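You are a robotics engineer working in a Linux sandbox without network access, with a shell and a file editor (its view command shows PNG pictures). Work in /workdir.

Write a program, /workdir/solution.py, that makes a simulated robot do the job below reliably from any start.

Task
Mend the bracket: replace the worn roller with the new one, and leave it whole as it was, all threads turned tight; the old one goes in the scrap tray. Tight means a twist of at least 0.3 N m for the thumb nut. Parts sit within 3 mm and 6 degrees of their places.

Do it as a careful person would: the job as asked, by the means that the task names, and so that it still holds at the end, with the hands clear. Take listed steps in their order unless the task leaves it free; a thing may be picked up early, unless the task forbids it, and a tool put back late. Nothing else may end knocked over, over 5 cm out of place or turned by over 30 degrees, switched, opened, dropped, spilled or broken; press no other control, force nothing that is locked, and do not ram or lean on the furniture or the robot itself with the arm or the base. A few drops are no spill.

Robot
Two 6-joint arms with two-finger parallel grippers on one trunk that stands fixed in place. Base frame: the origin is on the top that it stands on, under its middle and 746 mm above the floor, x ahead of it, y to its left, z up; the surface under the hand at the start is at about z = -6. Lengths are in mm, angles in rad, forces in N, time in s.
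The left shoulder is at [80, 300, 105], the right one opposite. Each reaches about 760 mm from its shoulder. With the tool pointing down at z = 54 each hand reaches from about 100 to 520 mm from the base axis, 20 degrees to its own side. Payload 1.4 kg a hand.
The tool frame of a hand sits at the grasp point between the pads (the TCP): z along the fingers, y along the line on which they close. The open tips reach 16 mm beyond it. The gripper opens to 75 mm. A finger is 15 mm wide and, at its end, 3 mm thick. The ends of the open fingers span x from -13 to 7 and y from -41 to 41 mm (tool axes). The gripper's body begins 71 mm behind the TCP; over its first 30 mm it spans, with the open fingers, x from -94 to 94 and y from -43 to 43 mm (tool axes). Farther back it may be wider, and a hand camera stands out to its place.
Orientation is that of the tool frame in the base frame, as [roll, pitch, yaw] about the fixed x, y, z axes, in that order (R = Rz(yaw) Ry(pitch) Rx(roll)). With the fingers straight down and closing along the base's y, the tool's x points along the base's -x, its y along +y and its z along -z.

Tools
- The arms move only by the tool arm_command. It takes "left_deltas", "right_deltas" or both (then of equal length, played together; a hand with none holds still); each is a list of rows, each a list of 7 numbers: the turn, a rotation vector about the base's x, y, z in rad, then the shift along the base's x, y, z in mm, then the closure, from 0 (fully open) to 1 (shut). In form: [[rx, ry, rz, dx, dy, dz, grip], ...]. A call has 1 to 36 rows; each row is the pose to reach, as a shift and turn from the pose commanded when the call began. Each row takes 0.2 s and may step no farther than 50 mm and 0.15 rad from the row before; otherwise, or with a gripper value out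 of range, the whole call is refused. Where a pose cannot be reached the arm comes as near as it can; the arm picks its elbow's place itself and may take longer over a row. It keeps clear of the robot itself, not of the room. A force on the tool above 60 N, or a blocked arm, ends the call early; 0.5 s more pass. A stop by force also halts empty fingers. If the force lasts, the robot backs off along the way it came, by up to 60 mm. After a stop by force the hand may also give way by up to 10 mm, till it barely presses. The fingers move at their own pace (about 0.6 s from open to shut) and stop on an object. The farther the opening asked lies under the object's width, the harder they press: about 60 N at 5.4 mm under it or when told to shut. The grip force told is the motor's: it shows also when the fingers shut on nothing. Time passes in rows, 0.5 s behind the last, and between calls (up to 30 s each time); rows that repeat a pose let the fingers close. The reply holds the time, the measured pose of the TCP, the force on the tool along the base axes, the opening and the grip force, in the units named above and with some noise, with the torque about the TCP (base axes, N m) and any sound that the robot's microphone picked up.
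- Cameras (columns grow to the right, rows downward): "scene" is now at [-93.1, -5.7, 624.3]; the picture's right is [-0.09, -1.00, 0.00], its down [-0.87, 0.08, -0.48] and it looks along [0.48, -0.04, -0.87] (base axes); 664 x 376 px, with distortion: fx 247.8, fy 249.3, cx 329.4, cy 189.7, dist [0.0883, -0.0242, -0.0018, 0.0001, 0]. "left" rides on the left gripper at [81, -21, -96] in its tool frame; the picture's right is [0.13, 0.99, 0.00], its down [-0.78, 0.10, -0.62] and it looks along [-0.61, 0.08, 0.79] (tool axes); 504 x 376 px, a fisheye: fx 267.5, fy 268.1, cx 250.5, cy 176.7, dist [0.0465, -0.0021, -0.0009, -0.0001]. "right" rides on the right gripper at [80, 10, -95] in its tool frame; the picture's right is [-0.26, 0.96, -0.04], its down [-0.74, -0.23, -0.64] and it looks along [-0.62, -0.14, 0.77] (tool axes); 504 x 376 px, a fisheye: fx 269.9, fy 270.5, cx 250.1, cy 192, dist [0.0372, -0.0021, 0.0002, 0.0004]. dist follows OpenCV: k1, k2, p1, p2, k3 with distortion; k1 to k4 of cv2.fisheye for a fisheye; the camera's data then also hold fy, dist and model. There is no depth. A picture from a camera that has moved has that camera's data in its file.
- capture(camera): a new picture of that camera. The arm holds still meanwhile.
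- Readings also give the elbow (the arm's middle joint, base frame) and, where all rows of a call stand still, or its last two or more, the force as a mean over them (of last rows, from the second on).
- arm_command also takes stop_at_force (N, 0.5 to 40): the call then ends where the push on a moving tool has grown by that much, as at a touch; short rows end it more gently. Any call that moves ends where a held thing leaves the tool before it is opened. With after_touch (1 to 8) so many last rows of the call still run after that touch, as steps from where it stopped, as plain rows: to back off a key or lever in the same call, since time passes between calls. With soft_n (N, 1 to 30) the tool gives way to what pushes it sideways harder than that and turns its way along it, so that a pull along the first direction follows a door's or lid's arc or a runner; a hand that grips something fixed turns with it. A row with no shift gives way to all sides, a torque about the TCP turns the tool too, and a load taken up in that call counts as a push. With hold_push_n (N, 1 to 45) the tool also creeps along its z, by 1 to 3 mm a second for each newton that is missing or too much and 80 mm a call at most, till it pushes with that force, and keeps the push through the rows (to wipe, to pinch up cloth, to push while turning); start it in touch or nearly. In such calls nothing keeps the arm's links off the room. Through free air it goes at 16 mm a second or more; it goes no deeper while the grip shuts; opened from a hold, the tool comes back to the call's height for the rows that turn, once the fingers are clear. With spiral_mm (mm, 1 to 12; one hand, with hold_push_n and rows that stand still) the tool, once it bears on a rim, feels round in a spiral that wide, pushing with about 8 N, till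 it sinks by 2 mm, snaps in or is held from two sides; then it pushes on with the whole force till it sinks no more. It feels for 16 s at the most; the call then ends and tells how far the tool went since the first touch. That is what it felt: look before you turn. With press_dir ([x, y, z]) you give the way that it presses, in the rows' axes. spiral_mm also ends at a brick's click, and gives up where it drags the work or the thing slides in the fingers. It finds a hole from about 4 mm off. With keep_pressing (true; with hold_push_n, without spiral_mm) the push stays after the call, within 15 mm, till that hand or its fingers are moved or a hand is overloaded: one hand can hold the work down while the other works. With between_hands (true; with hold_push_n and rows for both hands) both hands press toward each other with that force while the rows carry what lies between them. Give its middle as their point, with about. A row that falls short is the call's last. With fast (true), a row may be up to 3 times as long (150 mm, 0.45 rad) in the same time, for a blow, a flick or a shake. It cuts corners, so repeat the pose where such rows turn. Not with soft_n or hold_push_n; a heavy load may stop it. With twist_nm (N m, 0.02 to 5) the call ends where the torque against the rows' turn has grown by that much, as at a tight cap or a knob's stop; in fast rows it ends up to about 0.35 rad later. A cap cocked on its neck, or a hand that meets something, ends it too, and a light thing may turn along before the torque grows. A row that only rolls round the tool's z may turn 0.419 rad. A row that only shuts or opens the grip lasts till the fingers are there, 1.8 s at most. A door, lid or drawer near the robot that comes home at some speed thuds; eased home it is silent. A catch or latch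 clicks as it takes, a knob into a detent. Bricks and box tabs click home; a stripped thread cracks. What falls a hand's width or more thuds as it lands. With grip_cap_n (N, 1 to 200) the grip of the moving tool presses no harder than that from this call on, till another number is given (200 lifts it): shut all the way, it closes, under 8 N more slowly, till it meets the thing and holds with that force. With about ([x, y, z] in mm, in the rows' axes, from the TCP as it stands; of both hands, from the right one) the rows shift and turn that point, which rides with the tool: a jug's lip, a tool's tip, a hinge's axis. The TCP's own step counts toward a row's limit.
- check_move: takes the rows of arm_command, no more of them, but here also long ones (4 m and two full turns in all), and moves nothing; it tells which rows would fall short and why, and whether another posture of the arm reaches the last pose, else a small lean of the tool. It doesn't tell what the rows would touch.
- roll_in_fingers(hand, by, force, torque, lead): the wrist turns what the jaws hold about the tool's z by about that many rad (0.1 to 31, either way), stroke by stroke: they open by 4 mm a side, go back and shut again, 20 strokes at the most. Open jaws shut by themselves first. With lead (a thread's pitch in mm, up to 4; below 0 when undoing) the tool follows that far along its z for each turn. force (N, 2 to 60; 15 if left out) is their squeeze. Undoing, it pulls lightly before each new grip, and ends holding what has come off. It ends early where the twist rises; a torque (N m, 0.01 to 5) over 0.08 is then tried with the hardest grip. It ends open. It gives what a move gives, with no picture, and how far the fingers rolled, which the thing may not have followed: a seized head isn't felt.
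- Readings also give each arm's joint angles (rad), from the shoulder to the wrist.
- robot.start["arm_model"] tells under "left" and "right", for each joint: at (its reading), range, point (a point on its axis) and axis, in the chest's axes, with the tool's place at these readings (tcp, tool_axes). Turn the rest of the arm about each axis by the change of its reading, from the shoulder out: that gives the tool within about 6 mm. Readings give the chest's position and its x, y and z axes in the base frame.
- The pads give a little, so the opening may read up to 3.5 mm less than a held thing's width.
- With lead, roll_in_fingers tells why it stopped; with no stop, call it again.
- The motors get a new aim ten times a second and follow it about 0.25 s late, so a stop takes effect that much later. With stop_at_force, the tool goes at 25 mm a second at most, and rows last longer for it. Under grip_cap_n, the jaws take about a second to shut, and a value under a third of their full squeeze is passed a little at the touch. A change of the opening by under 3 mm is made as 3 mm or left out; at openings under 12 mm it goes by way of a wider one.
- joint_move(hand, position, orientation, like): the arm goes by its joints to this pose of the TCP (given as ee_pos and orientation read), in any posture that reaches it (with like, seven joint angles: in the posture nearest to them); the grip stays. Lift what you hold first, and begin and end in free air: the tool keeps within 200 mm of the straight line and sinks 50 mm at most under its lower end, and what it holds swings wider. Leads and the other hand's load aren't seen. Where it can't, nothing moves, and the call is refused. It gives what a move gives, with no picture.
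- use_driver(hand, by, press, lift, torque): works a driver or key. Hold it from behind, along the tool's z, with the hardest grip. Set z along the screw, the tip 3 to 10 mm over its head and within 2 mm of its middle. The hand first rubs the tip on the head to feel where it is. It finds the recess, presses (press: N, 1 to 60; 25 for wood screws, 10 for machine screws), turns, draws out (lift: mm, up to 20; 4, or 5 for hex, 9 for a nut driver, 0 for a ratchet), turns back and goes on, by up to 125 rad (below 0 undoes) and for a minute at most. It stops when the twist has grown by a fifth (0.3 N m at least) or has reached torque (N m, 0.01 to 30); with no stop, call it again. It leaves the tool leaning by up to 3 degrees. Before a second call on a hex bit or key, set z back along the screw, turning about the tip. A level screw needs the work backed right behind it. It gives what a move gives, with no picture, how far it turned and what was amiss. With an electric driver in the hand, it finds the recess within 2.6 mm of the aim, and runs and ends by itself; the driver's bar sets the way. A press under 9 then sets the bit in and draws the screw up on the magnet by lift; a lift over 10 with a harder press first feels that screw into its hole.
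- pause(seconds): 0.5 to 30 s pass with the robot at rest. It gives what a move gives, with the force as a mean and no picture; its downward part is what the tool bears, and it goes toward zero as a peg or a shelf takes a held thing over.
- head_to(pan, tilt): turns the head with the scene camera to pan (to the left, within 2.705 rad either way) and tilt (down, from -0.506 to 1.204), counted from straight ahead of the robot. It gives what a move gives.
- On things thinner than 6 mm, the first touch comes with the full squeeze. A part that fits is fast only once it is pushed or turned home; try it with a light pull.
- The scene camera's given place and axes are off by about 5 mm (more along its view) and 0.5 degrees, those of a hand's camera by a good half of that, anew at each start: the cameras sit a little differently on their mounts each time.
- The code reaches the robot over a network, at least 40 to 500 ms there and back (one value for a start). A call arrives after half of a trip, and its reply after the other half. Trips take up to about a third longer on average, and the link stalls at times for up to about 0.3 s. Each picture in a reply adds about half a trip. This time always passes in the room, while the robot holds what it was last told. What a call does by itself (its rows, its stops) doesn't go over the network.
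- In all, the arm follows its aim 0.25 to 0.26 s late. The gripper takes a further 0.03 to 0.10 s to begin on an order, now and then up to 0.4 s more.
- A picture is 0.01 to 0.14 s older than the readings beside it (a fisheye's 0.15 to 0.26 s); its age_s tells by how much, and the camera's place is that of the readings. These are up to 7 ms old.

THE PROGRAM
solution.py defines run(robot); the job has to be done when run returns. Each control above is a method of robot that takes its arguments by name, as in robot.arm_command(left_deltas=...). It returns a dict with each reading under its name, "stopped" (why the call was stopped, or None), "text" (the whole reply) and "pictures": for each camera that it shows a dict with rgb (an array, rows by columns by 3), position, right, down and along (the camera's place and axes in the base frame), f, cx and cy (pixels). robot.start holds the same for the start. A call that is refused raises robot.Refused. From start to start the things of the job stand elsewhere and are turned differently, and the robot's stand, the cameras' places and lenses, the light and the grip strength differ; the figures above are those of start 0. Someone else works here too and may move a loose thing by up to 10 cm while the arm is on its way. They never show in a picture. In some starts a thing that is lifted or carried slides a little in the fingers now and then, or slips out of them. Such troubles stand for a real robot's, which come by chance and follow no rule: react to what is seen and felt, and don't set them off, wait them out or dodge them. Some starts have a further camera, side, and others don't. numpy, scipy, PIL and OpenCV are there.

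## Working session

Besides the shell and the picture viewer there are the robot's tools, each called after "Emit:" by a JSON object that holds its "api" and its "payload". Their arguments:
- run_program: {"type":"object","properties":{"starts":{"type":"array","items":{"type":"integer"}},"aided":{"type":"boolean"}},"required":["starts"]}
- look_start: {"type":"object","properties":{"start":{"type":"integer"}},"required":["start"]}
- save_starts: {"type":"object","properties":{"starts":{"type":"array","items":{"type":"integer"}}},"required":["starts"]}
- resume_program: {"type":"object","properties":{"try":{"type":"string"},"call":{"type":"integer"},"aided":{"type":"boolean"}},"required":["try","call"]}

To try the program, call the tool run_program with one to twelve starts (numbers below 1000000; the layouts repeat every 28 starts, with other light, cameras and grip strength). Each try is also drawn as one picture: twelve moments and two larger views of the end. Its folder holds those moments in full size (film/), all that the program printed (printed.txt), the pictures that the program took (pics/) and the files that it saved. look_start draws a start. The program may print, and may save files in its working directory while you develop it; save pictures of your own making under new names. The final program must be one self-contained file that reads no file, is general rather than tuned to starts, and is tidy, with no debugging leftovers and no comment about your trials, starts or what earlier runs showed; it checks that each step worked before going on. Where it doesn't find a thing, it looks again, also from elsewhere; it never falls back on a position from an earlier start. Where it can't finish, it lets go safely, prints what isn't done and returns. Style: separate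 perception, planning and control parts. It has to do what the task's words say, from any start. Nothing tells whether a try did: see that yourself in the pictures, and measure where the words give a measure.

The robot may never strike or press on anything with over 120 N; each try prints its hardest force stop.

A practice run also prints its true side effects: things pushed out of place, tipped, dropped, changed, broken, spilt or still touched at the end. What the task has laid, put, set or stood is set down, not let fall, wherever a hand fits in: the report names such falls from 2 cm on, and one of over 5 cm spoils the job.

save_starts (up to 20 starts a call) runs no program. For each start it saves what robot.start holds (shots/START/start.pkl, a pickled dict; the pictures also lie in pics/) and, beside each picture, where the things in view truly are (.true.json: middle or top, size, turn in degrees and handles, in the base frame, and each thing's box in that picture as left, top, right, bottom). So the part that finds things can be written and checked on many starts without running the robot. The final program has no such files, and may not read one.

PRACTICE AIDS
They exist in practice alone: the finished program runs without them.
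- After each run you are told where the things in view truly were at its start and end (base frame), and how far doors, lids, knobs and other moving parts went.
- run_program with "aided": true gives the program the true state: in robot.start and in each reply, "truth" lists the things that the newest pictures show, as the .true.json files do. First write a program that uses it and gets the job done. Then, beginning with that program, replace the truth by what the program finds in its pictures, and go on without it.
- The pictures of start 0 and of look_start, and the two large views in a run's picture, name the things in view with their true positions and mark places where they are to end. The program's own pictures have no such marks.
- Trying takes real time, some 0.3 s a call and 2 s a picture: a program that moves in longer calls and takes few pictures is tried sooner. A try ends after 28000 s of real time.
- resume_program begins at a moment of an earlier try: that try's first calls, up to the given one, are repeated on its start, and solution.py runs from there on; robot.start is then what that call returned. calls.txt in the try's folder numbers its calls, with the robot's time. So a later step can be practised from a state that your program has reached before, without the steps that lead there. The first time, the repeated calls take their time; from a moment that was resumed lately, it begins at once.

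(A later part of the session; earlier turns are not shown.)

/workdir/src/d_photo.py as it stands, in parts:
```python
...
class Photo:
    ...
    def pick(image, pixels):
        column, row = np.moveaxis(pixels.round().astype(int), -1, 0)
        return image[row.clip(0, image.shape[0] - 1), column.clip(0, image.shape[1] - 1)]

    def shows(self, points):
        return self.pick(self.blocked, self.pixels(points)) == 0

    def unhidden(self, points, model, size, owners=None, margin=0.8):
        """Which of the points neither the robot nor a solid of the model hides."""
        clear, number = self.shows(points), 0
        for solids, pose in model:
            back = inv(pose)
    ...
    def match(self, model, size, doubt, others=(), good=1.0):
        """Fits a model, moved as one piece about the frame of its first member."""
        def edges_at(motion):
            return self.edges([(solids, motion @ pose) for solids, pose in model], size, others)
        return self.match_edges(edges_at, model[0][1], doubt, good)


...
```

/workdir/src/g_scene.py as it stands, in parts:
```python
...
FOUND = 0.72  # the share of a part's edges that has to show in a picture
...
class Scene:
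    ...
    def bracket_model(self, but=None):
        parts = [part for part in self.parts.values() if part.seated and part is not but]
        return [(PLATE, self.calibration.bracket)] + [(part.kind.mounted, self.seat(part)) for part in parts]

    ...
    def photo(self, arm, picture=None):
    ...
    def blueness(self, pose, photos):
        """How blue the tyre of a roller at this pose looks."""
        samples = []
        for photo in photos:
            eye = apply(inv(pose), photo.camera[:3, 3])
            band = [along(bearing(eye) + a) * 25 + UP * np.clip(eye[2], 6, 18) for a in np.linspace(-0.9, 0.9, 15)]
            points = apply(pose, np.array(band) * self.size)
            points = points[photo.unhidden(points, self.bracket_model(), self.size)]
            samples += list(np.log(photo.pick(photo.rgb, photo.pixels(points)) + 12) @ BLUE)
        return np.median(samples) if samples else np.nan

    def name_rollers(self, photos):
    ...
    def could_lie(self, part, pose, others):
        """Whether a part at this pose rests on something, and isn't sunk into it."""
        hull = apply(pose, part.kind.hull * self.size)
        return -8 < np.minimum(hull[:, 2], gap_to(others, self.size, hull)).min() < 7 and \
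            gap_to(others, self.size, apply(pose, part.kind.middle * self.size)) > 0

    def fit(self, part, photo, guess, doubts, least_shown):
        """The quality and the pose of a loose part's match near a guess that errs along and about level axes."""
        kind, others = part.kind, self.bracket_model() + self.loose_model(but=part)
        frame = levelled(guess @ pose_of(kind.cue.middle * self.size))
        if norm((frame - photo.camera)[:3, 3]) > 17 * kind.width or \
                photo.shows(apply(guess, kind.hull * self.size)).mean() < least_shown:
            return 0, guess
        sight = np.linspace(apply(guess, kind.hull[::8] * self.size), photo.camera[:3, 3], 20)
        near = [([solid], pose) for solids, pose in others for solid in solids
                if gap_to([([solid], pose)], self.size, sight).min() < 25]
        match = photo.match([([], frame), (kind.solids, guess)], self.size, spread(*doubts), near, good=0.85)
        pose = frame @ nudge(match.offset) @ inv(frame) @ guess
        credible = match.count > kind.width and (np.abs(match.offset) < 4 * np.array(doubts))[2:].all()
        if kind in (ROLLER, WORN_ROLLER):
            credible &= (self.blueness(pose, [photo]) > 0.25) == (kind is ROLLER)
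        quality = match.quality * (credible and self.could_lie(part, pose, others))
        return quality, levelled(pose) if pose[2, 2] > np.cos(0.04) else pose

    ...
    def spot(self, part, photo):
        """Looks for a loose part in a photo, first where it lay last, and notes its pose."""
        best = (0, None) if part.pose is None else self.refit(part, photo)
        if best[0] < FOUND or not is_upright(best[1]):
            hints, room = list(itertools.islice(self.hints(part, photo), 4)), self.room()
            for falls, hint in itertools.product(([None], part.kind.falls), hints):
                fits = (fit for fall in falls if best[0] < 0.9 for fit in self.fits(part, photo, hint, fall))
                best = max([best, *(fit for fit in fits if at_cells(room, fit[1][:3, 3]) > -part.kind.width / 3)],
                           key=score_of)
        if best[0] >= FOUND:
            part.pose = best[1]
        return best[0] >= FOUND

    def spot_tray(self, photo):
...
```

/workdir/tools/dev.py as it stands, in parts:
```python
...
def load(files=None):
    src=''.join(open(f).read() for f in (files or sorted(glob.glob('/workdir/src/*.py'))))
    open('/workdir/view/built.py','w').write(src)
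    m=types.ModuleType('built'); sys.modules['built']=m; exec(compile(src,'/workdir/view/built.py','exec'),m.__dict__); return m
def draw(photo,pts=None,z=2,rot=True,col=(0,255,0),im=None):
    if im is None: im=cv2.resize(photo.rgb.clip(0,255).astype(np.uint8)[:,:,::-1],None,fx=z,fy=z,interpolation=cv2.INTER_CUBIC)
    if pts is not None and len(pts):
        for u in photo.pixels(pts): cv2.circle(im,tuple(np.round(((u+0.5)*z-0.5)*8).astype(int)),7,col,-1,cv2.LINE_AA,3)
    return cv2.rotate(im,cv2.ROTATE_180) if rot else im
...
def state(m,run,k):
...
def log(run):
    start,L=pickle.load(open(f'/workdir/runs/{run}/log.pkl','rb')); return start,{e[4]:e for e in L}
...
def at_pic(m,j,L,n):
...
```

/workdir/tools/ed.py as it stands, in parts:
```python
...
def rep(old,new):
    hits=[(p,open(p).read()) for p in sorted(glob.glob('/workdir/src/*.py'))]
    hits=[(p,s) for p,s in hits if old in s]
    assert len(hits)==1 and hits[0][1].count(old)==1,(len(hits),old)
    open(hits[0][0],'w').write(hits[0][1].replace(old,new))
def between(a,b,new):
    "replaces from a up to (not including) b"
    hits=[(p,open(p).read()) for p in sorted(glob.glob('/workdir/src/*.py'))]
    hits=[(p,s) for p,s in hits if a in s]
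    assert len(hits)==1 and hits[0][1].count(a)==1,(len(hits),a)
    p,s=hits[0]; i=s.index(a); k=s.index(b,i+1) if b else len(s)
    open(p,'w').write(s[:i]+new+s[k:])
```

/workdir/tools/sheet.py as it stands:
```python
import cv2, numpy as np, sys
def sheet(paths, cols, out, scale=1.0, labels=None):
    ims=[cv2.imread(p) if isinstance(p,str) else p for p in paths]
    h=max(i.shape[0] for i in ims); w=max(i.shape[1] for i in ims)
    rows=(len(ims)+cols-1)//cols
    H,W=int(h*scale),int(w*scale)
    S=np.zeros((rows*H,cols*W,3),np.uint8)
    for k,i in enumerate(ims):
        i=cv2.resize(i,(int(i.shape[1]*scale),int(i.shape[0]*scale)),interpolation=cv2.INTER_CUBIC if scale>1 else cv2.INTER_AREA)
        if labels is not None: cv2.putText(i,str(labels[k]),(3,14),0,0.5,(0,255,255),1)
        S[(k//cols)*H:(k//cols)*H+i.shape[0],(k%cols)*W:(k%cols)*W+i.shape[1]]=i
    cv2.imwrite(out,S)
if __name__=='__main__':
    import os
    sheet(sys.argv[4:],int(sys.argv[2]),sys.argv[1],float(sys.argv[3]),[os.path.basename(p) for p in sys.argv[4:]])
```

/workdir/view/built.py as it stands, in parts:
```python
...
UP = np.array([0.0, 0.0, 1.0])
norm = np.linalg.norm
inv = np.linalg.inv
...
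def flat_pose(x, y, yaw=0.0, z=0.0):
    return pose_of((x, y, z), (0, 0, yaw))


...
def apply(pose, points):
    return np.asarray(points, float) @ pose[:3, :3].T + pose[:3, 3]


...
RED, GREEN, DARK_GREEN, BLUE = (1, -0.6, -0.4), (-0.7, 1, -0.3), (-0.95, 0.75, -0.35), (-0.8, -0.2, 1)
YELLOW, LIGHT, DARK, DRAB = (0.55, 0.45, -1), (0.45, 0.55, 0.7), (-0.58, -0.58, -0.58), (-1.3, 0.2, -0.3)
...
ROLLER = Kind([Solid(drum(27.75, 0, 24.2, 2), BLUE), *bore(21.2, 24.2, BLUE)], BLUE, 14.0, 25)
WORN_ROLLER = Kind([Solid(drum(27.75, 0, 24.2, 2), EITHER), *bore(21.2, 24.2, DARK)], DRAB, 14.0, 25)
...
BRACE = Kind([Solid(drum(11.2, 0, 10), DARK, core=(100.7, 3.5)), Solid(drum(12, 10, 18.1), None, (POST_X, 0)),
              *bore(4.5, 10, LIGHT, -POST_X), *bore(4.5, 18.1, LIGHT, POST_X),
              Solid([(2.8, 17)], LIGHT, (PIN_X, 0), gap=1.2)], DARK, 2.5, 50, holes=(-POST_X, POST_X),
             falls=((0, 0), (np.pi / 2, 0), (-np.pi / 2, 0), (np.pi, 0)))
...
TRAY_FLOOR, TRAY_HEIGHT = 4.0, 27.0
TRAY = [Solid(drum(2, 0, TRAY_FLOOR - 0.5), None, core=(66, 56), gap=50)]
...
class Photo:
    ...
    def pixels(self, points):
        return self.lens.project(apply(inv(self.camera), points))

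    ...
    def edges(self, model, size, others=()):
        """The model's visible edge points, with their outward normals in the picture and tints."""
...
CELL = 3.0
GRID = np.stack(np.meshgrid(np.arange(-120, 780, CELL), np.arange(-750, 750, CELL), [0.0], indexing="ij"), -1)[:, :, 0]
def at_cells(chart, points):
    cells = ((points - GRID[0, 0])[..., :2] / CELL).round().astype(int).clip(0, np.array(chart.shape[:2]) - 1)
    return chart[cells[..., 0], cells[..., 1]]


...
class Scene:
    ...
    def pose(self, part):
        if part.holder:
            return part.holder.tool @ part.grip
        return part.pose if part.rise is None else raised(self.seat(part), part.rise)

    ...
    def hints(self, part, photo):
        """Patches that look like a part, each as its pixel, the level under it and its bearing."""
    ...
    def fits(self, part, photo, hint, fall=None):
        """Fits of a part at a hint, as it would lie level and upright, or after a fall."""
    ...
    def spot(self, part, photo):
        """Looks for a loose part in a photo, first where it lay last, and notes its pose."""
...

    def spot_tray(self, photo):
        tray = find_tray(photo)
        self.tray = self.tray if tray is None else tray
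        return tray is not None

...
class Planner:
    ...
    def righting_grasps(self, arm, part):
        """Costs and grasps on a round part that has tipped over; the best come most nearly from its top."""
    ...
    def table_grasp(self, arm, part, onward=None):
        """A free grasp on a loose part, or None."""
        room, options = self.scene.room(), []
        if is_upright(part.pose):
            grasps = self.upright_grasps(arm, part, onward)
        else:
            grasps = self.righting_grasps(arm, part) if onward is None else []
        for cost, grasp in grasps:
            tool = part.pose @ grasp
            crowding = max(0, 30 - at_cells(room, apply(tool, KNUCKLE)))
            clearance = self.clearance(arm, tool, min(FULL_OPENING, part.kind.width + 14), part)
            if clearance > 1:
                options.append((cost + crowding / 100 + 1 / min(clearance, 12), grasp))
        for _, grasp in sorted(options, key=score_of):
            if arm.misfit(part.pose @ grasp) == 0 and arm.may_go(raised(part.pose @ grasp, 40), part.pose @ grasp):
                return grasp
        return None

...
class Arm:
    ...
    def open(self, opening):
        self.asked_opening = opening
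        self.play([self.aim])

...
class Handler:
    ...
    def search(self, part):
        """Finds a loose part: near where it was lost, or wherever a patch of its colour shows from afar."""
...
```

```bash
cd /workdir && cat tools/rec.py tools/build.sh tools/t_worn.py tools/t_disc.py tools/dev.py; cat tools/t_find.py
```

```text
# ---- development only: records every call, traces, checkpoints
import pickle as _pickle, time as _time, traceback as _tb, sys as _sys
class _Rec:
    def __init__(s,robot): s._r=robot; s.start=robot.start; s.Refused=robot.Refused; s.log=[]; s.truth=robot.start.get('truth'); s.n=0; s.views=[]; s.t=0; s.last=robot.start
    def __getattr__(s,name):
        def call(**kw):
            t=_time.time(); s.n+=1; r=getattr(s._r,name)(**kw); q=dict(r); s.truth=r.get('truth',s.truth); s.t=r.get('time',s.t); s.last=r if 'left_opening' in r else s.last
            q['pictures']={k:{**p,'rgb':cv2.imencode('.png',p['rgb'])[1]} for k,p in r.get('pictures',{}).items()}
            for p in r.get('pictures',{}).values(): p['n']=s.n
            s.log.append((name,kw,q,_time.time()-t,s.n))
            ex=[l[:230] for l in r['text'].split('\n') if not l.startswith(('left_','right_','time','chest','head','taken','stops so far','every row is in')) and 'joints allow' not in l]
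            if ex: print('   #',s.n,name,ex)
            return r
        return call
_G=globals(); _J=[None]; _R=[None]
class _P(_pickle.Pickler):
    def persistent_id(s,o):
        if isinstance(o,_Rec): return 'robot'
        if isinstance(o,(Kind,type)):
            for k,v in _G.items():
                if v is o and (isinstance(o,Kind) or o.__module__==Kind.__module__): return k
class _U(_pickle.Unpickler):
    def persistent_load(s,k): return _R[0] if k=='robot' else _G[k]
def _st(a):
    sc=_J[0].scene; B=inv(sc.calibration.bracket); T=B@a.tool; e=six_of(inv(a.goal@TO_TIPS)@a.tool@TO_TIPS)*[1,1,1,1e3,1e3,1e3]
    t=f"{a.side[0]} tips {(tips_of(T)/sc.size).round(1)} err {e.round(1)} F {_R[0].last.get(a.side+'_ft_force')} Tz {a.twist} g {_R[0].last.get(a.side+'_grip_force')} o {a.opening}"
    if a.load: P=B@sc.pose(a.load); t+=f" part {(apply(P,[(x*sc.size,0,0) for x in a.load.kind.holes])/sc.size).round(1).ravel()}"
    return t
def _trace(cls,name,after):
    f=getattr(cls,name)
    def g(*a,**k):
        r=f(*a,**k); t=after(r,*a,**k)
        if t: print(f' {_R[0].n} {name}',t)
        return r
    setattr(cls,name,g)
def _caller():
    f=_sys._getframe(); out=[]
    while f and len(out)<3:
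        if f.f_code.co_name not in('g','<lambda>','_caller','follow','<genexpr>'): out.append(f.f_code.co_name)
        f=f.f_back
    return '<'.join(out)
_pi=Photo.__init__
def _init(s,picture,camera): _pi(s,picture,camera); s.n=picture.get('n',0)
Photo.__init__=_init
def _m(m,ph,model,size,doubt,others=(),good=1):
    mo=model[0][1]@nudge(m.offset)@inv(model[0][1])
    _R[0].views.append(dict(n=ph.n,tag=_caller(),camera=ph.camera,pose=mo@model[0][1],size=size,pts=ph.edges([(q,mo@p) for q,p in model],size,others)[0],blocked=np.packbits(ph.blocked)))
    return f"[{_caller()}] n={m.count} q={m.quality:.2f} {(m.offset*[1,1,1,57,57,57]).round(1)}"
_trace(Photo,'match',_m)
_trace(Arm,'play',lambda r,a,*x,**k:f'[{_caller()}] '+_st(a))
_trace(Scene,'gauge',lambda r,s,part,ph:f'{r} '+_st(part.holder))
_trace(Scene,'spot',lambda r,s,part,ph,**k:f'{part.name} {r} '+(str(part.pose[:3,3].round(1)) if r else ''))
_at=Job.attempt; _K=[-1]
def _attempt(s,words,action):
    _J[0]=s; R=_R[0]
    if _K[0]<RESUME[1] if RESUME else False: _K[0]+=1; return True
    if STOP is not None and _K[0]>=STOP: raise SystemExit
    print(f'== step {_K[0]} {words} call {R.n} t {R.t} size {s.scene.size:.4f} bracket',s.scene.calibration.state[-3:]*[1,1,57.3]); _P(open(f'state{_K[0]}.pkl','wb')).dump((R.n,R.start,s.__dict__)); _K[0]+=1
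    return _at(s,words,action)
Job.attempt=_attempt
_ji=Job.__init__
def _jinit(s,robot):
    if not RESUME: return _ji(s,robot)
    robot.n,robot.start,d=_U(open(f'/workdir/runs/{RESUME[0]}/state{RESUME[1]}.pkl','rb')).load(); _ji(s,robot); s.__dict__.update(d); s.arms[0].other,s.arms[1].other=s.arms[::-1]
Job.__init__=_jinit
_run=run
def run(robot):
    np.set_printoptions(precision=2,suppress=True,linewidth=250)
    R=_R[0]=_Rec(robot); t=_time.time(); out=_sys.stdout; _sys.stdout=open('trace.txt','w',buffering=1)
    try: _run(R)
    except SystemExit: pass
    except Exception: print('CRASH',_tb.format_exc().replace('\n','\nCRASH '))
    finally:
        _sys.stdout=out; L=open('trace.txt').read().split('\n')
        print('\n'.join(l[:200] for l in L if l and not l.startswith((' ','==')))[-900:]); print([l[:60] for l in L if l.startswith('==')][-1:])
        _pickle.dump((R.start,R.log),open('log.pkl','wb')); _pickle.dump(R.views,open('views.pkl','wb')); print('real',round(_time.time()-t),'cpu',round(_time.process_time()))
Arm.sounds=""
Handler.holding=False
Part.is_askew=False
Part.last_at=None
Planner.failed_presses=[]
Arm.fell_short=False
Arm.twist=0
#!/bin/bash
# build.sh [run step [stop]] [extra files via EXTRA]
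cd /workdir
{ cat src/*.py; echo; if [ -n "$1" -a "$1" != "-" ]; then echo "RESUME=('$1',$2)"; else echo RESUME=None; fi; echo "STOP=${3:-None}"; cat $EXTRA tools/rec.py; } > solution.py
python -m py_compile solution.py && { [ -n "$1" -a "$1" != "-" ] && grep "== step $2 " runs/$1/trace.txt; true; }
"discover each loose part in the many photos of a long search"
import sys,os,time,re; sys.path.insert(0,'/workdir/tools')
from dev import *
m=load(); from built import *
run,a,b,step=sys.argv[1],*map(int,sys.argv[2:5]); s,L=log(run); j=state(m,run,8); sc=j.scene
w=sc.parts[WORN_ROLLER,j.post]; w.rise=None; w.pose=flat_pose(*map(float,sys.argv[5:7]),0,4); tot={}
for n in [n for n in sorted(L) if a<=n<=b and L[n][0]=='capture' and L[n][1]['camera'] in('left','right')][::step]:
    ph=at_pic(m,j,L,n)
    for part in sc.parts.values():
        if part.pose is None: continue
        was=part.pose; k=part.kind; pts=apply(was,k.hull*sc.size); vis=ph.unhidden(pts,sc.bracket_model(),sc.size).mean(); d=norm(was[:3,3]-ph.camera[:3,3])
        part.pose=None; t=time.time(); ok=sc.spot(part,ph); t=time.time()-t
        r='none' if not ok else 'FALSE' if norm((part.pose-was)[:2,3])>25 else 'ok' if part.pose[2,2]>0.99 else 'LIE'
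        if r=='none' and vis>0.95 and d<15*k.width and d<350: r='MISS'
        tot.setdefault(part.name,{}).setdefault(r,[]).append(t)
        if r.isupper(): print(n,L[n][1]['camera'],part.name,r,round(float(vis),2),round(d),None if not ok else (part.pose[:3,3]).round().tolist()+[round(float(part.pose[2,2]),2)],flush=True)
        part.pose=was
for k,v in tot.items(): print(k,{r:(len(t),round(float(np.mean(t)),1)) for r,t in v.items()})
"t_disc.py run:n:name ... hints and best fit"
import sys,os,time,re; sys.path.insert(0,'/workdir/tools')
from dev import *
m=load(); from built import *
ims=[];cache={}
for a in sys.argv[1:]:
    run,n,name=a.split(':'); n=int(n)
    if run not in cache: cache[run]=log(run)
    s,L=cache[run]; j=state(m,run,8); sc=j.scene; w=sc.parts[WORN_ROLLER,j.post]; w.rise=None
    ph=at_pic(m,j,L,n); part=[p for p in sc.parts.values() if name in p.name and not p.seated][0]; was=part.pose; part.pose=None
    H=list(sc.hints(part,ph)); res=[]
    for h in H[:6]: res.append([round(float(max(f[0] for fall in falls for f in sc.fits(part,ph,h,fall))),2) for falls in ([None],part.kind.falls)])
    pose=sc.discover(part,ph); print(a,res)
    im=draw(ph,None if pose is None else ph.edges([(part.kind.solids,pose)],sc.size)[0],z=1,rot=False)
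    for k,h in enumerate(H): cv2.circle(im,tuple(int(x) for x in h[0]),4+2*k,(0,0,255),1)
    if was is not None: cv2.circle(im,tuple(int(x) for x in ph.pixels(was[:3,3])),22,(255,0,0),1)
    ims.append(cv2.rotate(im,cv2.ROTATE_180))
sheet(ims,3,'/workdir/view/a.png',1.0,sys.argv[1:])
import sys,glob,types,pickle,numpy as np,cv2
sys.path.insert(0,'/workdir/tools')
from sheet import sheet
np.set_printoptions(precision=2,suppress=True,linewidth=200)
def load(files=None):
    src=''.join(open(f).read() for f in (files or sorted(glob.glob('/workdir/src/*.py'))))
    open('/workdir/view/built.py','w').write(src)
    m=types.ModuleType('built'); sys.modules['built']=m; exec(compile(src,'/workdir/view/built.py','exec'),m.__dict__); return m
def draw(photo,pts=None,z=2,rot=True,col=(0,255,0),im=None):
    if im is None: im=cv2.resize(photo.rgb.clip(0,255).astype(np.uint8)[:,:,::-1],None,fx=z,fy=z,interpolation=cv2.INTER_CUBIC)
    if pts is not None and len(pts):
        for u in photo.pixels(pts): cv2.circle(im,tuple(np.round(((u+0.5)*z-0.5)*8).astype(int)),7,col,-1,cv2.LINE_AA,3)
    return cv2.rotate(im,cv2.ROTATE_180) if rot else im
class FakeRobot:
    class Refused(Exception): pass
    def check_move(s,**k): return {'text':'every row is in reach'}
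def state(m,run,k):
    R=FakeRobot()
    class U(pickle.Unpickler):
        def persistent_load(s,key): return R if key=='robot' else m.__dict__[key]
    n,start,d=U(open(f'/workdir/runs/{run}/state{k}.pkl','rb')).load()
    R.start=start
    j=m.Job.__new__(m.Job); j.__dict__.update(d)
    for p in j.scene.parts.values():
        for k,v in dict(last_at=None,is_askew=False,holes={p.post+x for x in p.kind.holes}).items(): p.__dict__.setdefault(k,v)
    j.planner.__dict__.setdefault('failed_presses',[])
    return j
def log(run):
    start,L=pickle.load(open(f'/workdir/runs/{run}/log.pkl','rb')); return start,{e[4]:e for e in L}
def pic(L,n):
    p=dict(list(L[n][2]['pictures'].values())[0]); p['rgb']=cv2.imdecode(p['rgb'],1); return p
def at_pic(m,j,L,n):
    "sets the arm to where it was at capture n and gives the photo"
    side=L[n][1]['camera']; arm=[a for a in j.arms if a.side==side][0]
    for k in range(n,min(L)-1,-1):
        if 'left_opening' in L[k][2]:
            for a in j.arms: a._read(L[k][2])
            break
    p=pic(L,n); arm.angles=arm.chain.inverse(m.stated_pose(p)@m.inv(arm.stated_mount),arm.angles)
    return j.scene.photo(arm,p)
import sys,os,time; sys.path.insert(0,'/workdir/tools')
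from dev import *
M=load(sorted(glob.glob(sys.argv[1]+'/*.py')) if len(sys.argv)>1 else None); from built import *
from truth import things
bad=[];E=[]
for i in sorted(int(d) for d in os.listdir('shots')):
    st=pickle.load(open(f'shots/{i}/start.pkl','rb')); T=things(i); p=T['bracket plate']
    pic=st['pictures']['scene']; ph=Photo(pic,raised(stated_pose(pic),4))
    g=[norm(g[:2,3]-p['centre'][:2]) for g in bracket_guesses(ph)]
    tr=find_tray(ph); e=None if tr is None or 'scrap tray' not in T else np.r_[tr[:2,3]-T['scrap tray']['centre'][:2],np.degrees(wrap(2*(yaw_of(tr)-np.radians(T['scrap tray']['yaw']))))/2]
    if not g or min(g)>25 or e is None or norm(e[:2])>20: bad.append((i,len(g),round(min(g+[999])),e if e is None else e.round().tolist()))
    if e is not None: E.append(e)
print(bad,len(E),np.mean(E,0),np.std(E,0))
```

```bash
cd /workdir && cat > tools/t_disc.py <<'E'
"t_disc.py run:n:name[:step] ... hints and best fit"
import sys,os,time,re; sys.path.insert(0,'/workdir/tools')
from dev import *
m=load(); from built import *
ims=[];cache={}
for a in sys.argv[1:]:
    run,n,name,*k=a.split(':'); n=int(n)
    if run not in cache: cache[run]=log(run)
    s,L=cache[run]; j=state(m,run,int(k[0]) if k else 8); sc=j.scene; w=sc.parts[WORN_ROLLER,j.post]
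    if not k: w.rise=None
    ph=at_pic(m,j,L,n); part=[p for p in sc.parts.values() if name in p.name and not p.seated][0]; was=part.pose; part.pose=None
    H=list(sc.hints(part,ph)); res=[]
    for h in H[:4]: res.append([round(float(max(f[0] for fall in falls for f in sc.fits(part,ph,h,fall))),2) for falls in ([None],part.kind.falls)])
    ok=sc.spot(part,ph); pose=part.pose; print(a,len(H),res,None if pose is None else pose[:3,3],None if was is None else was[:3,3])
    im=draw(ph,None if pose is None else ph.edges([(part.kind.solids,pose)],sc.size)[0],z=1,rot=False)
    for k,h in enumerate(H): cv2.circle(im,tuple(int(x) for x in h[0]),4+2*k,(0,0,255),1)
    if was is not None: cv2.circle(im,tuple(int(x) for x in ph.pixels(was[:3,3])),22,(255,0,0),1)
    ims.append(cv2.rotate(im,cv2.ROTATE_180))
sheet(ims,3,'/workdir/view/a.png',1.0,sys.argv[1:])
E
python tools/t_disc.py 021_start43:464:new 021_start43:623:new 021_start43:479:worn 021_start43:608:worn 021_start43:581:spacer 021_start43:479:brace 021_start43:544:brace 021_start43:608:brace 021_start104:566:new
```

```text
021_start43:464:new 2 [[1.0, -0.06], [0.0, -0.06]] None [ 324.27 -548.28    0.32]
021_start43:623:new 2 [[1.0, -0.06], [0.0, -0.06]] None [ 324.27 -548.28    0.32]
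021_start43:479:worn 6 [[0.54, 0.23], [0.27, 0.33], [0.0, 0.3], [0.36, 0.23]] None None
021_start43:608:worn 7 [[0.32, 0.23], [0.39, 0.51], [0.21, 0.15], [0.0, 0.45]] None None
021_start43:581:spacer 5 [[0.0, -0.06], [0.16, 0.3], [0.3, 0.29], [0.33, 0.51]] None [ 240.18 -389.81    0.45]
021_start43:479:brace 11 [[0.0, 0.78], [0.0, -0.06], [0.45, 0.74], [0.0, 0.2]] [256.6   15.63  11.22] [ 264.64 -246.46    0.81]
021_start43:544:brace 2 [[0.41, 0.56], [0.39, 0.75]] [672.79 455.06  13.69] [ 264.64 -246.46    0.81]
021_start43:608:brace 6 [[0.38, 0.81], [0.0, 0.39], [0.37, 0.73], [0.0, -0.06]] [681.9  262.9    9.23] [ 264.64 -246.46    0.81]
021_start104:566:new 4 [[1.0, -0.06], [0.0, -0.06], [0.0, -0.06], [1.0, -0.06]] None [ 494.78 -459.88   -1.42]
```

View /workdir/view/a.png

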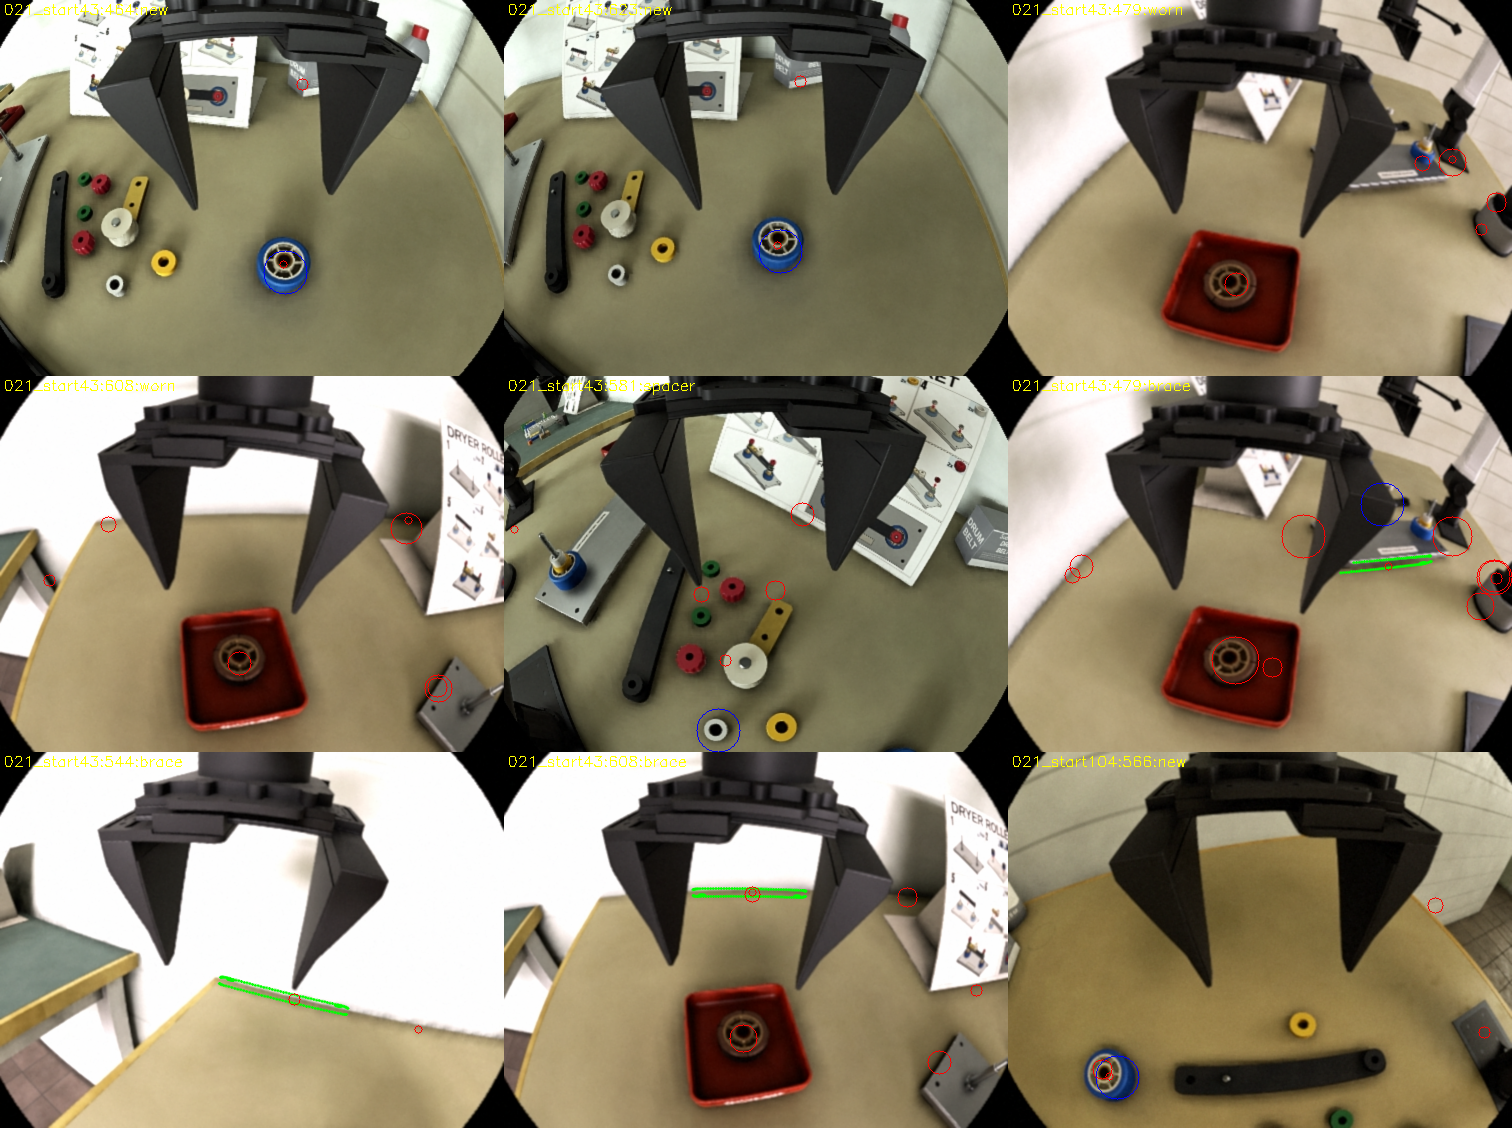

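```bash
cd /workdir && cat tools/ed.py && python - <<'E'
import sys; sys.path.insert(0,'tools')
from ed import *
rep('src/d_photo.py','''    def shows(self, points):
        return self.pick(self.blocked, self.pixels(points)) == 0
''','''    def shows(self, points):
        return self.pick(self.blocked, self.pixels(points)) == 0

    def tones(self, points, colour):
        """How much of a colour the picture has at each point."""
        return np.log(self.pick(self.rgb, self.pixels(points)) + 12) @ colour
''')
rep('src/g_scene.py','''            points = points[photo.unhidden(points, self.bracket_model(), self.size)]
            samples += list(np.log(photo.pick(photo.rgb, photo.pixels(points)) + 12) @ BLUE)
        return np.median(samples) if samples else np.nan
''','''            samples += list(photo.tones(points[photo.unhidden(points, self.bracket_model(), self.size)], BLUE))
        return np.median(samples) if samples else np.nan

    def has_colour(self, kind, pose, photo):
        """Tells the rollers from each other, and the brace from mere edges."""
        if kind is BRACE:
            spine, table = apply(pose, np.linspace((-80, 0, 5), (80, 0, 5), 15)), GRID[self.bare][::20]
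            table = table[photo.shows(table)]
            return len(table) == 0 or np.median(photo.tones(spine, DARK)) > np.median(photo.tones(table, DARK)) + 1.0
        return kind not in (ROLLER, WORN_ROLLER) or (self.blueness(pose, [photo]) > 0.25) == (kind is ROLLER)
''')
rep('src/g_scene.py','''        if kind in (ROLLER, WORN_ROLLER):
            credible &= (self.blueness(pose, [photo]) > 0.25) == (kind is ROLLER)
        quality = match.quality * (credible and self.could_lie(part, pose, others))
''','''        quality = match.quality * (credible and self.has_colour(kind, pose, photo) and self.could_lie(part, pose, others))
''')
rep('src/g_scene.py','''                best = max([best, *(fit for fit in fits if at_cells(room, fit[1][:3, 3]) > -part.kind.width / 3)],
                           key=score_of)
        if best[0] >= FOUND:
            part.pose = best[1]
        return best[0] >= FOUND
''','''                on_table = (fit for fit in fits if at_cells(room, fit[1][:3, 3]) > 20 - 1.3 * part.kind.cue.width)
                best = max([best, *on_table], key=score_of)
        if best[0] >= FOUND:
            part.pose = best[1]
        return best[0] >= FOUND or self.spot_in_tray(part, photo)

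    def spot_in_tray(self, part, photo):
        """Looks for the worn roller as a patch of its size that covers the tray's red floor."""
        if part.kind is not WORN_ROLLER or self.tray is None:
            return False
        points = GRID[(np.abs(apply(inv(self.tray), GRID)[..., :2]) < TRAY[0].core - 12).all(-1)] + 20 * UP
        points = points[photo.shows(points)]
        covered = points[photo.tones(points, RED) < 1.0]
        share = len(covered) * CELL ** 2 / (np.pi * part.kind.cue.radius ** 2)
        if not (0.6 < share < 1.7 and len(points) > 1.8 * len(covered) and covered.std(0).max() < 20):
            return False
        part.pose = flat_pose(*covered.mean(0)[:2], z=TRAY_FLOOR)
        return True
''')
E
cat > tools/t_tray.py <<'E'
"tray patch numbers in all left photos of step 8; brace darkness in the spots"
import sys,os,time,re; sys.path.insert(0,'/workdir/tools')
from dev import *
m=load(); from built import *
for run in sorted(os.listdir('runs')):
    if run<'016' or not os.path.exists(f'runs/{run}/state8.pkl'): continue
    T=open(f'runs/{run}/trace.txt').read(); a=int(re.search(r'== step 8 .* call (\d+)',T)[1]); b=re.search(r'== step 9 .* call (\d+)',T); b=int(b[1]) if b else a+150
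    s,L=log(run)
    try: j=state(m,run,9 if os.path.exists(f'runs/{run}/state9.pkl') else 8)
    except Exception as e: print(run,e); continue
    sc=j.scene; out=[]
    if sc.tray is None: continue
    for n in [n for n in sorted(L) if a<=n<=min(b,a+150) and L[n][0]=='capture' and L[n][1]['camera']=='left']:
        ph=at_pic(m,j,L,n)
        P=GRID[(np.abs(apply(inv(sc.tray), GRID)[..., :2]) < TRAY[0].core - 12).all(-1)] + 20 * UP; P=P[ph.shows(P)]
        if len(P)<300 or norm((ph.camera-sc.tray)[:2,3])>200: continue
        t=ph.tones(P,RED); c=P[t<1.0]
        out.append((n,len(P),round(len(c)*9/2419,2),round(float(c.std(0).max())) if len(c) else 0,np.percentile(t,[15,80]).round(1).tolist(),sc.spot_in_tray(sc.parts[WORN_ROLLER,j.post],ph)))
    print(run,out[-3:])
E
python tools/t_tray.py
```

```text
import glob
def rep(old,new):
    hits=[(p,open(p).read()) for p in sorted(glob.glob('/workdir/src/*.py'))]
    hits=[(p,s) for p,s in hits if old in s]
    assert len(hits)==1 and hits[0][1].count(old)==1,(len(hits),old)
    open(hits[0][0],'w').write(hits[0][1].replace(old,new))
def between(a,b,new):
    "replaces from a up to (not including) b"
    hits=[(p,open(p).read()) for p in sorted(glob.glob('/workdir/src/*.py'))]
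    hits=[(p,s) for p,s in hits if a in s]
    assert len(hits)==1 and hits[0][1].count(a)==1,(len(hits),a)
    p,s=hits[0]; i=s.index(a); k=s.index(b,i+1) if b else len(s)
    open(p,'w').write(s[:i]+new+s[k:])Traceback (most recent call last):
  File "<stdin>", line 3, in <module>
TypeError: rep() takes 2 positional arguments but 3 were given
Traceback (most recent call last):
  File "/workdir/tools/t_tray.py", line 17, in <module>
    t=ph.tones(P,RED); c=P[t<1.0]
      ^^^^^^^^
AttributeError: 'Photo' object has no attribute 'tones'
```

```bash
cd /workdir && python - <<'E'
import sys; sys.path.insert(0,'tools')
from ed import *
rep('''    def shows(self, points):
        return self.pick(self.blocked, self.pixels(points)) == 0
''','''    def shows(self, points):
        return self.pick(self.blocked, self.pixels(points)) == 0

    def tones(self, points, colour):
        """How much of a colour the picture has at each point."""
        return np.log(self.pick(self.rgb, self.pixels(points)) + 12) @ colour
''')
rep('''            points = points[photo.unhidden(points, self.bracket_model(), self.size)]
            samples += list(np.log(photo.pick(photo.rgb, photo.pixels(points)) + 12) @ BLUE)
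        return np.median(samples) if samples else np.nan
''','''            samples += list(photo.tones(points[photo.unhidden(points, self.bracket_model(), self.size)], BLUE))
        return np.median(samples) if samples else np.nan

    def has_colour(self, kind, pose, photo):
        """Tells the rollers from each other, and the brace from mere edges."""
        if kind is BRACE:
            spine, table = apply(pose, np.linspace((-80, 0, 5), (80, 0, 5), 15)), GRID[self.bare][::20]
            table = table[photo.shows(table)]
            return len(table) == 0 or np.median(photo.tones(spine, DARK)) > np.median(photo.tones(table, DARK)) + 1.0
        return kind not in (ROLLER, WORN_ROLLER) or (self.blueness(pose, [photo]) > 0.25) == (kind is ROLLER)
''')
rep('''        if kind in (ROLLER, WORN_ROLLER):
            credible &= (self.blueness(pose, [photo]) > 0.25) == (kind is ROLLER)
        quality = match.quality * (credible and self.could_lie(part, pose, others))
''','''        quality = match.quality * (credible and self.has_colour(kind, pose, photo) and self.could_lie(part, pose, others))
''')
rep('''                best = max([best, *(fit for fit in fits if at_cells(room, fit[1][:3, 3]) > -part.kind.width / 3)],
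                           key=score_of)
        if best[0] >= FOUND:
            part.pose = best[1]
        return best[0] >= FOUND
''','''                on_table = (fit for fit in fits if at_cells(room, fit[1][:3, 3]) > 20 - 1.3 * part.kind.cue.width)
                best = max([best, *on_table], key=score_of)
        if best[0] >= FOUND:
            part.pose = best[1]
        return best[0] >= FOUND or self.spot_in_tray(part, photo)

    def spot_in_tray(self, part, photo):
        """Looks for the worn roller as a patch of its size that covers the tray's red floor."""
        if part.kind is not WORN_ROLLER or self.tray is None:
            return False
        points = GRID[(np.abs(apply(inv(self.tray), GRID)[..., :2]) < TRAY[0].core - 12).all(-1)] + 20 * UP
        points = points[photo.shows(points)]
        covered = points[photo.tones(points, RED) < 1.0]
        share = len(covered) * CELL ** 2 / (np.pi * part.kind.cue.radius ** 2)
        if not (0.6 < share < 1.7 and len(points) > 1.8 * len(covered) and covered.std(0).max() < 20):
            return False
        part.pose = flat_pose(*covered.mean(0)[:2], z=TRAY_FLOOR)
        return True
''')
E
python tools/t_tray.py 2>&1 | cut -c1-190
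```

```text
016_start30 [(440, 1056, 0.74, 24, [0.9, 1.2], False), (443, 882, 1.75, 24, [0.5, 1.2], False)]
016_start37 [(512, 1027, 0.22, 25, [1.0, 1.2], False), (515, 941, 1.99, 23, [0.4, 1.2], False)]
016_start48 [(526, 1045, 0.45, 32, [1.0, 1.3], False), (529, 905, 1.99, 25, [0.3, 1.2], False)]
016_start49 [(432, 1051, 0.39, 18, [1.2, 1.4], False), (435, 879, 1.67, 23, [0.5, 1.4], False)]
016_start50 [(458, 1050, 1.21, 23, [0.5, 1.2], False), (461, 953, 1.73, 21, [0.5, 1.2], False)]
016_start51 []
018_start102 [(441, 300, 0.6, 14, [0.9, 1.0], True), (450, 1051, 2.81, 32, [0.8, 1.0], False), (453, 878, 1.78, 21, [0.3, 1.1], False)]
018_start107 [(521, 774, 0.06, 30, [1.3, 1.5], False), (536, 1020, 0.25, 18, [1.3, 1.5], False), (539, 909, 2.09, 24, [0.5, 1.5], False)]
018_start42 [(468, 1057, 0.73, 18, [0.8, 1.7], True), (471, 939, 1.45, 19, [0.7, 1.8], True)]
018_start55 [(484, 933, 0.12, 16, [1.2, 1.4], False), (487, 926, 1.84, 24, [0.5, 1.3], False)]
018_start69 [(445, 960, 0.03, 5, [1.3, 1.4], False), (448, 925, 1.98, 24, [0.5, 1.4], False)]
018_start76 [(522, 955, 0.38, 22, [1.1, 1.3], False), (525, 896, 1.99, 24, [0.5, 1.3], False)]
018_start77 [(447, 906, 3.24, 31, [0.2, 0.8], False), (454, 1054, 3.59, 31, [0.7, 1.0], False), (457, 916, 3.28, 31, [0.2, 0.8], False)]
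018_start78 [(470, 1055, 0.77, 15, [0.7, 1.7], True), (473, 961, 1.7, 21, [0.5, 1.6], False)]
020_start104 [(510, 877, 0.22, 42, [1.2, 1.4], False), (513, 933, 1.88, 24, [0.4, 1.3], False)]
020_start105 [(421, 1055, 0.31, 16, [1.1, 1.4], False), (424, 896, 1.69, 23, [0.5, 1.3], False)]
020_start32 [(909, 1053, 0.12, 25, [1.4, 1.6], False), (912, 896, 1.6, 21, [0.5, 1.5], False)]
020_start33 [(572, 1055, 0.77, 22, [0.6, 1.2], False), (575, 898, 1.6, 20, [0.4, 1.2], False)]
020_start34 [(837, 1051, 0.41, 18, [1.2, 1.4], False), (840, 893, 1.59, 21, [0.5, 1.4], False)]
020_start35 [(566, 1053, 0.44, 14, [1.2, 1.4], False), (569, 948, 1.73, 22, [0.5, 1.3], False)]
020_start36 [(649, 1057, 0.31, 18, [1.1, 1.3], False), (652, 944, 1.63, 22, [0.4, 1.3], False)]
020_start38 [(550, 1057, 0.17, 24, [1.2, 1.3], False), (553, 941, 1.7, 20, [0.4, 1.4], True)]
020_start39 [(738, 1052, 0.62, 21, [0.9, 1.3], False), (741, 891, 1.74, 23, [0.5, 1.3], False)]
020_start40 [(648, 1043, 0.13, 26, [1.3, 1.5], False), (651, 895, 1.56, 19, [0.4, 1.5], True)]
020_start98 [(632, 1057, 0.62, 22, [1.0, 1.3], False), (635, 932, 1.63, 21, [0.4, 1.3], False)]
021_start104 [(536, 1058, 1.38, 34, [0.5, 1.5], False), (540, 1058, 1.46, 34, [0.5, 1.4], False), (543, 871, 1.22, 32, [0.5, 1.4], False)]
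021_start36 [(427, 1055, 0.28, 13, [1.1, 1.3], False), (430, 957, 1.56, 21, [0.4, 1.3], False), (438, 1030, 1.27, 19, [0.5, 1.4], True)]
021_start39 [(519, 1056, 1.76, 24, [0.5, 1.1], False), (522, 1056, 1.27, 20, [0.5, 1.3], True), (532, 438, 0.46, 15, [0.5, 1.3], False)]
021_start43 [(472, 1058, 1.31, 21, [0.5, 1.3], False), (476, 1049, 1.41, 21, [0.5, 1.3], False), (479, 1058, 1.11, 16, [0.5, 1.4], True)]
```

```bash
cd /workdir && python - <<'E'
import sys; sys.path.insert(0,'tools')
from ed import *
between('''        points = GRID[(np.abs(apply(inv(self.tray), GRID)[..., :2]) < TRAY[0].core - 12)''','''    def spot_tray''','''        points = GRID + 20 * UP
        floor = (np.abs(apply(inv(self.tray), GRID)[..., :2]) < TRAY[0].core - 8).all(-1) & photo.shows(points)
        redness = photo.tones(points, RED)
        red = np.percentile(redness[floor], 80) if floor.sum() > 600 else 0
        depth = ndimage.distance_transform_edt(floor & ndimage.binary_closing(redness < 0.75 * red, iterations=2), CELL)
        if red < 0.65 or not 18 < depth.max() < 40:
            return False
        part.pose = flat_pose(*GRID[depth == depth.max()][0, :2], z=TRAY_FLOOR)
        return True

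''')
s=open('tools/t_tray.py').read()
i=s.index("        t=ph.tones")
s=s[:i]+'''        points=GRID+20*UP; floor=(np.abs(apply(inv(sc.tray), GRID)[..., :2]) < TRAY[0].core - 8).all(-1) & ph.shows(points); r=ph.tones(points,RED); red=np.percentile(r[floor],80)
        d=ndimage.distance_transform_edt(floor & ndimage.binary_closing(r < 0.75 * red, iterations=2), CELL).max()
        out.append((n,round(float(red),1),round(d),int(sc.spot_in_tray(sc.parts[WORN_ROLLER,j.post],ph))))
    print(run,out[-4:])
'''
open('tools/t_tray.py','w').write(s)
E
python tools/t_tray.py 2>&1 | cut -c1-120
```

```text
016_start30 [(440, 1.2, 13, 0), (443, 1.2, 27, 1)]
016_start37 [(512, 1.2, 3, 0), (515, 1.2, 30, 1)]
016_start48 [(526, 1.2, 7, 0), (529, 1.3, 27, 1)]
016_start49 [(432, 1.4, 12, 0), (435, 1.4, 27, 1)]
016_start50 [(458, 1.2, 25, 1), (461, 1.2, 30, 1)]
016_start51 []
018_start102 [(441, 1.1, 3, 0), (450, 1.0, 11, 0), (453, 1.1, 28, 1)]
018_start107 [(521, 1.5, 6, 0), (536, 1.5, 12, 0), (539, 1.5, 30, 1)]
018_start42 [(468, 1.7, 19, 1), (471, 1.8, 27, 1)]
018_start55 [(484, 1.4, 8, 0), (487, 1.3, 30, 1)]
018_start69 [(445, 1.4, 4, 0), (448, 1.5, 30, 1)]
018_start76 [(522, 1.3, 9, 0), (525, 1.3, 26, 1)]
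018_start77 [(444, 1.0, 22, 1), (447, 0.8, 26, 1), (454, 1.0, 19, 1), (457, 0.8, 26, 1)]
018_start78 [(470, 1.7, 22, 1), (473, 1.6, 30, 1)]
020_start104 [(510, 1.4, 8, 0), (513, 1.3, 26, 1)]
020_start105 [(421, 1.4, 11, 0), (424, 1.3, 28, 1)]
020_start32 [(909, 1.6, 9, 0), (912, 1.5, 28, 1)]
020_start33 [(572, 1.2, 15, 0), (575, 1.3, 28, 1)]
020_start34 [(837, 1.4, 12, 0), (840, 1.4, 27, 1)]
020_start35 [(566, 1.4, 17, 0), (569, 1.3, 28, 1)]
020_start36 [(649, 1.3, 13, 0), (652, 1.3, 26, 1)]
020_start38 [(550, 1.4, 9, 0), (553, 1.4, 27, 1)]
020_start39 [(738, 1.3, 15, 0), (741, 1.3, 27, 1)]
020_start40 [(648, 1.5, 4, 0), (651, 1.5, 28, 1)]
020_start98 [(632, 1.3, 15, 0), (635, 1.3, 27, 1)]
021_start104 [(533, 1.4, 28, 1), (536, 1.5, 28, 1), (540, 1.5, 27, 1), (543, 1.4, 21, 1)]
021_start36 [(427, 1.3, 11, 0), (430, 1.3, 27, 1), (438, 1.4, 28, 1)]
021_start39 [(516, 1.3, 28, 1), (519, 1.1, 28, 1), (522, 1.3, 28, 1), (532, 1.4, 12, 0)]
021_start43 [(445, 1.5, 28, 1), (472, 1.3, 27, 1), (476, 1.3, 27, 1), (479, 1.5, 28, 1)]
```

```bash
cd /workdir && python - <<'E'
import sys; sys.path.insert(0,'tools')
from ed import *
rep("not 18 < depth.max() < 40","not 20 < depth.max() < 40")
rep("grasps = self.righting_grasps(arm, part) if onward is None else []","grasps = self.righting_grasps(arm, part) if onward is None and part.kind.is_round else []")
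s=open('tools/rec.py').read()
s=s.replace("t=_time.time(); s.n+=1; r=","t=_time.time(); s.n+=1\n            if t-_T0>5400: print('CUT OFF'); raise SystemExit\n            r=").replace("class _Rec:","_T0=_time.time()\nclass _Rec:")
open('tools/rec.py','w').write(s)
E
python tools/t_disc.py 021_start43:464:new 021_start43:623:new 021_start43:479:worn 021_start43:608:worn 021_start43:581:spacer 021_start43:479:brace 021_start43:544:brace 021_start43:608:brace 021_start104:566:new 021_start104:566:brace 021_start43:581:brace 021_start43:464:brace
cat > tools/t_refit.py <<'E'
"replays, for recent runs, the finding of the new roller among the bearings' photos and the brace's colour check"
import sys,os,time,re; sys.path.insert(0,'/workdir/tools')
from dev import *
m=load(); from built import *
for run in sorted(os.listdir('runs')):
    if run<'018' or not os.path.exists(f'runs/{run}/state0.pkl'): continue
    T=open(f'runs/{run}/trace.txt').read(); a=int(re.search(r'== step 0 .* call (\d+)',T)[1])
    s,L=log(run); j=state(m,run,0); sc=j.scene; r=sc.parts[ROLLER,j.post]; was=r.pose; out=''
    for n in [n for n in sorted(L) if n<=a and L[n][0]=='capture' and L[n][1]['camera'] in('left','right')][5:]:
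        ph=at_pic(m,j,L,n); r.pose=None; ok=sc.spot(r,ph)
        out+='.' if not ok else 'F' if was is not None and norm((r.pose-was)[:2,3])>25 else 'Y'
    d=None
    if os.path.exists(f'runs/{run}/state6.pkl'):
        b=int(re.search(r'== step 6 .* call (\d+)',T)[1]); j=state(m,run,6); sc=j.scene; p=sc.parts[BRACE,0]
        n=[n for n in sorted(L) if n<=b and L[n][0]=='capture'][-1]; ph=at_pic(m,j,L,n)
        spine, table = apply(p.pose, np.linspace((-80, 0, 5), (80, 0, 5), 15)), GRID[sc.bare][::20]; table=table[ph.shows(table)]
        d=round(float(np.median(ph.tones(spine, DARK))-np.median(ph.tones(table, DARK))),2)
    print(run,out,d,flush=True)
E
python tools/t_refit.py
```

```text
021_start43:464:new 2 [[1.0, -0.06], [0.0, -0.06]] [ 326.55 -543.56    2.67] [ 324.27 -548.28    0.32]
021_start43:623:new 2 [[1.0, -0.06], [0.0, -0.06]] [ 326.75 -543.3     2.53] [ 324.27 -548.28    0.32]
021_start43:479:worn 6 [[0.54, 0.23], [0.27, 0.33], [0.0, 0.3], [0.36, 0.23]] [405. 255.   4.] None
021_start43:608:worn 7 [[0.32, 0.23], [0.39, 0.51], [0.21, 0.15], [0.0, 0.45]] [405. 255.   4.] None
021_start43:581:spacer 5 [[0.0, -0.06], [0.16, 0.3], [0.3, 0.29], [0.33, 0.51]] None [ 240.18 -389.81    0.45]
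021_start43:479:brace 11 [[0.0, 0.78], [0.0, -0.06], [0.0, -0.06], [0.0, 0.2]] [256.6   15.63  11.22] [ 264.64 -246.46    0.81]
021_start43:544:brace 2 [[0.0, -0.06], [0.0, -0.06]] None [ 264.64 -246.46    0.81]
021_start43:608:brace 6 [[0.0, -0.06], [0.0, -0.06], [0.0, -0.06], [0.0, -0.06]] None [ 264.64 -246.46    0.81]
021_start104:566:new 4 [[1.0, -0.06], [0.0, -0.06], [0.0, -0.06], [1.0, -0.06]] [ 495.34 -457.97    1.7 ] [ 494.78 -459.88   -1.42]
021_start104:566:brace 4 [[0.92, 0.85], [0.0, -0.06], [0.92, 0.85], [0.0, 0.29]] [ 323.89 -427.21    0.58] [ 323.22 -427.08    1.39]
021_start43:581:brace 12 [[0.98, 0.93], [0.0, -0.06], [0.0, -0.06], [0.0, -0.06]] [ 262.63 -245.96   -1.29] [ 264.64 -246.46    0.81]
021_start43:464:brace 12 [[0.99, 0.94], [0.0, 0.79], [0.99, 0.94], [0.0, -0.06]] [ 261.94 -245.55   -2.05] [ 264.64 -246.46    0.81]
018_start102 ... 2.14
018_start107 ... 2.05
018_start42 YYY. 2.43
018_start55 .YYY 2.26
018_start69 YY.. 1.8
018_start76 .YYY 1.78
018_start77 .... 1.92
018_start78 YYY. 2.15
020_start104 .YYY 2.38
020_start105 ..Y. 2.13
020_start32 .YY. 1.94
020_start33 .Y.. 1.68
020_start34 .YYY 2.22
020_start35 .YYY 2.27
020_start36 .YYY 2.13
020_start38 YY.. 1.89
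020_start39 YY.. 1.88
020_start40 .YYY 2.26
020_start43 .Y.Y None
020_start98 YYY. 2.4
021_start104 .YYY 2.05
021_start36 .YYY 2.26
021_start39 .Y.. 1.89
021_start43 .Y.Y 2.31
```

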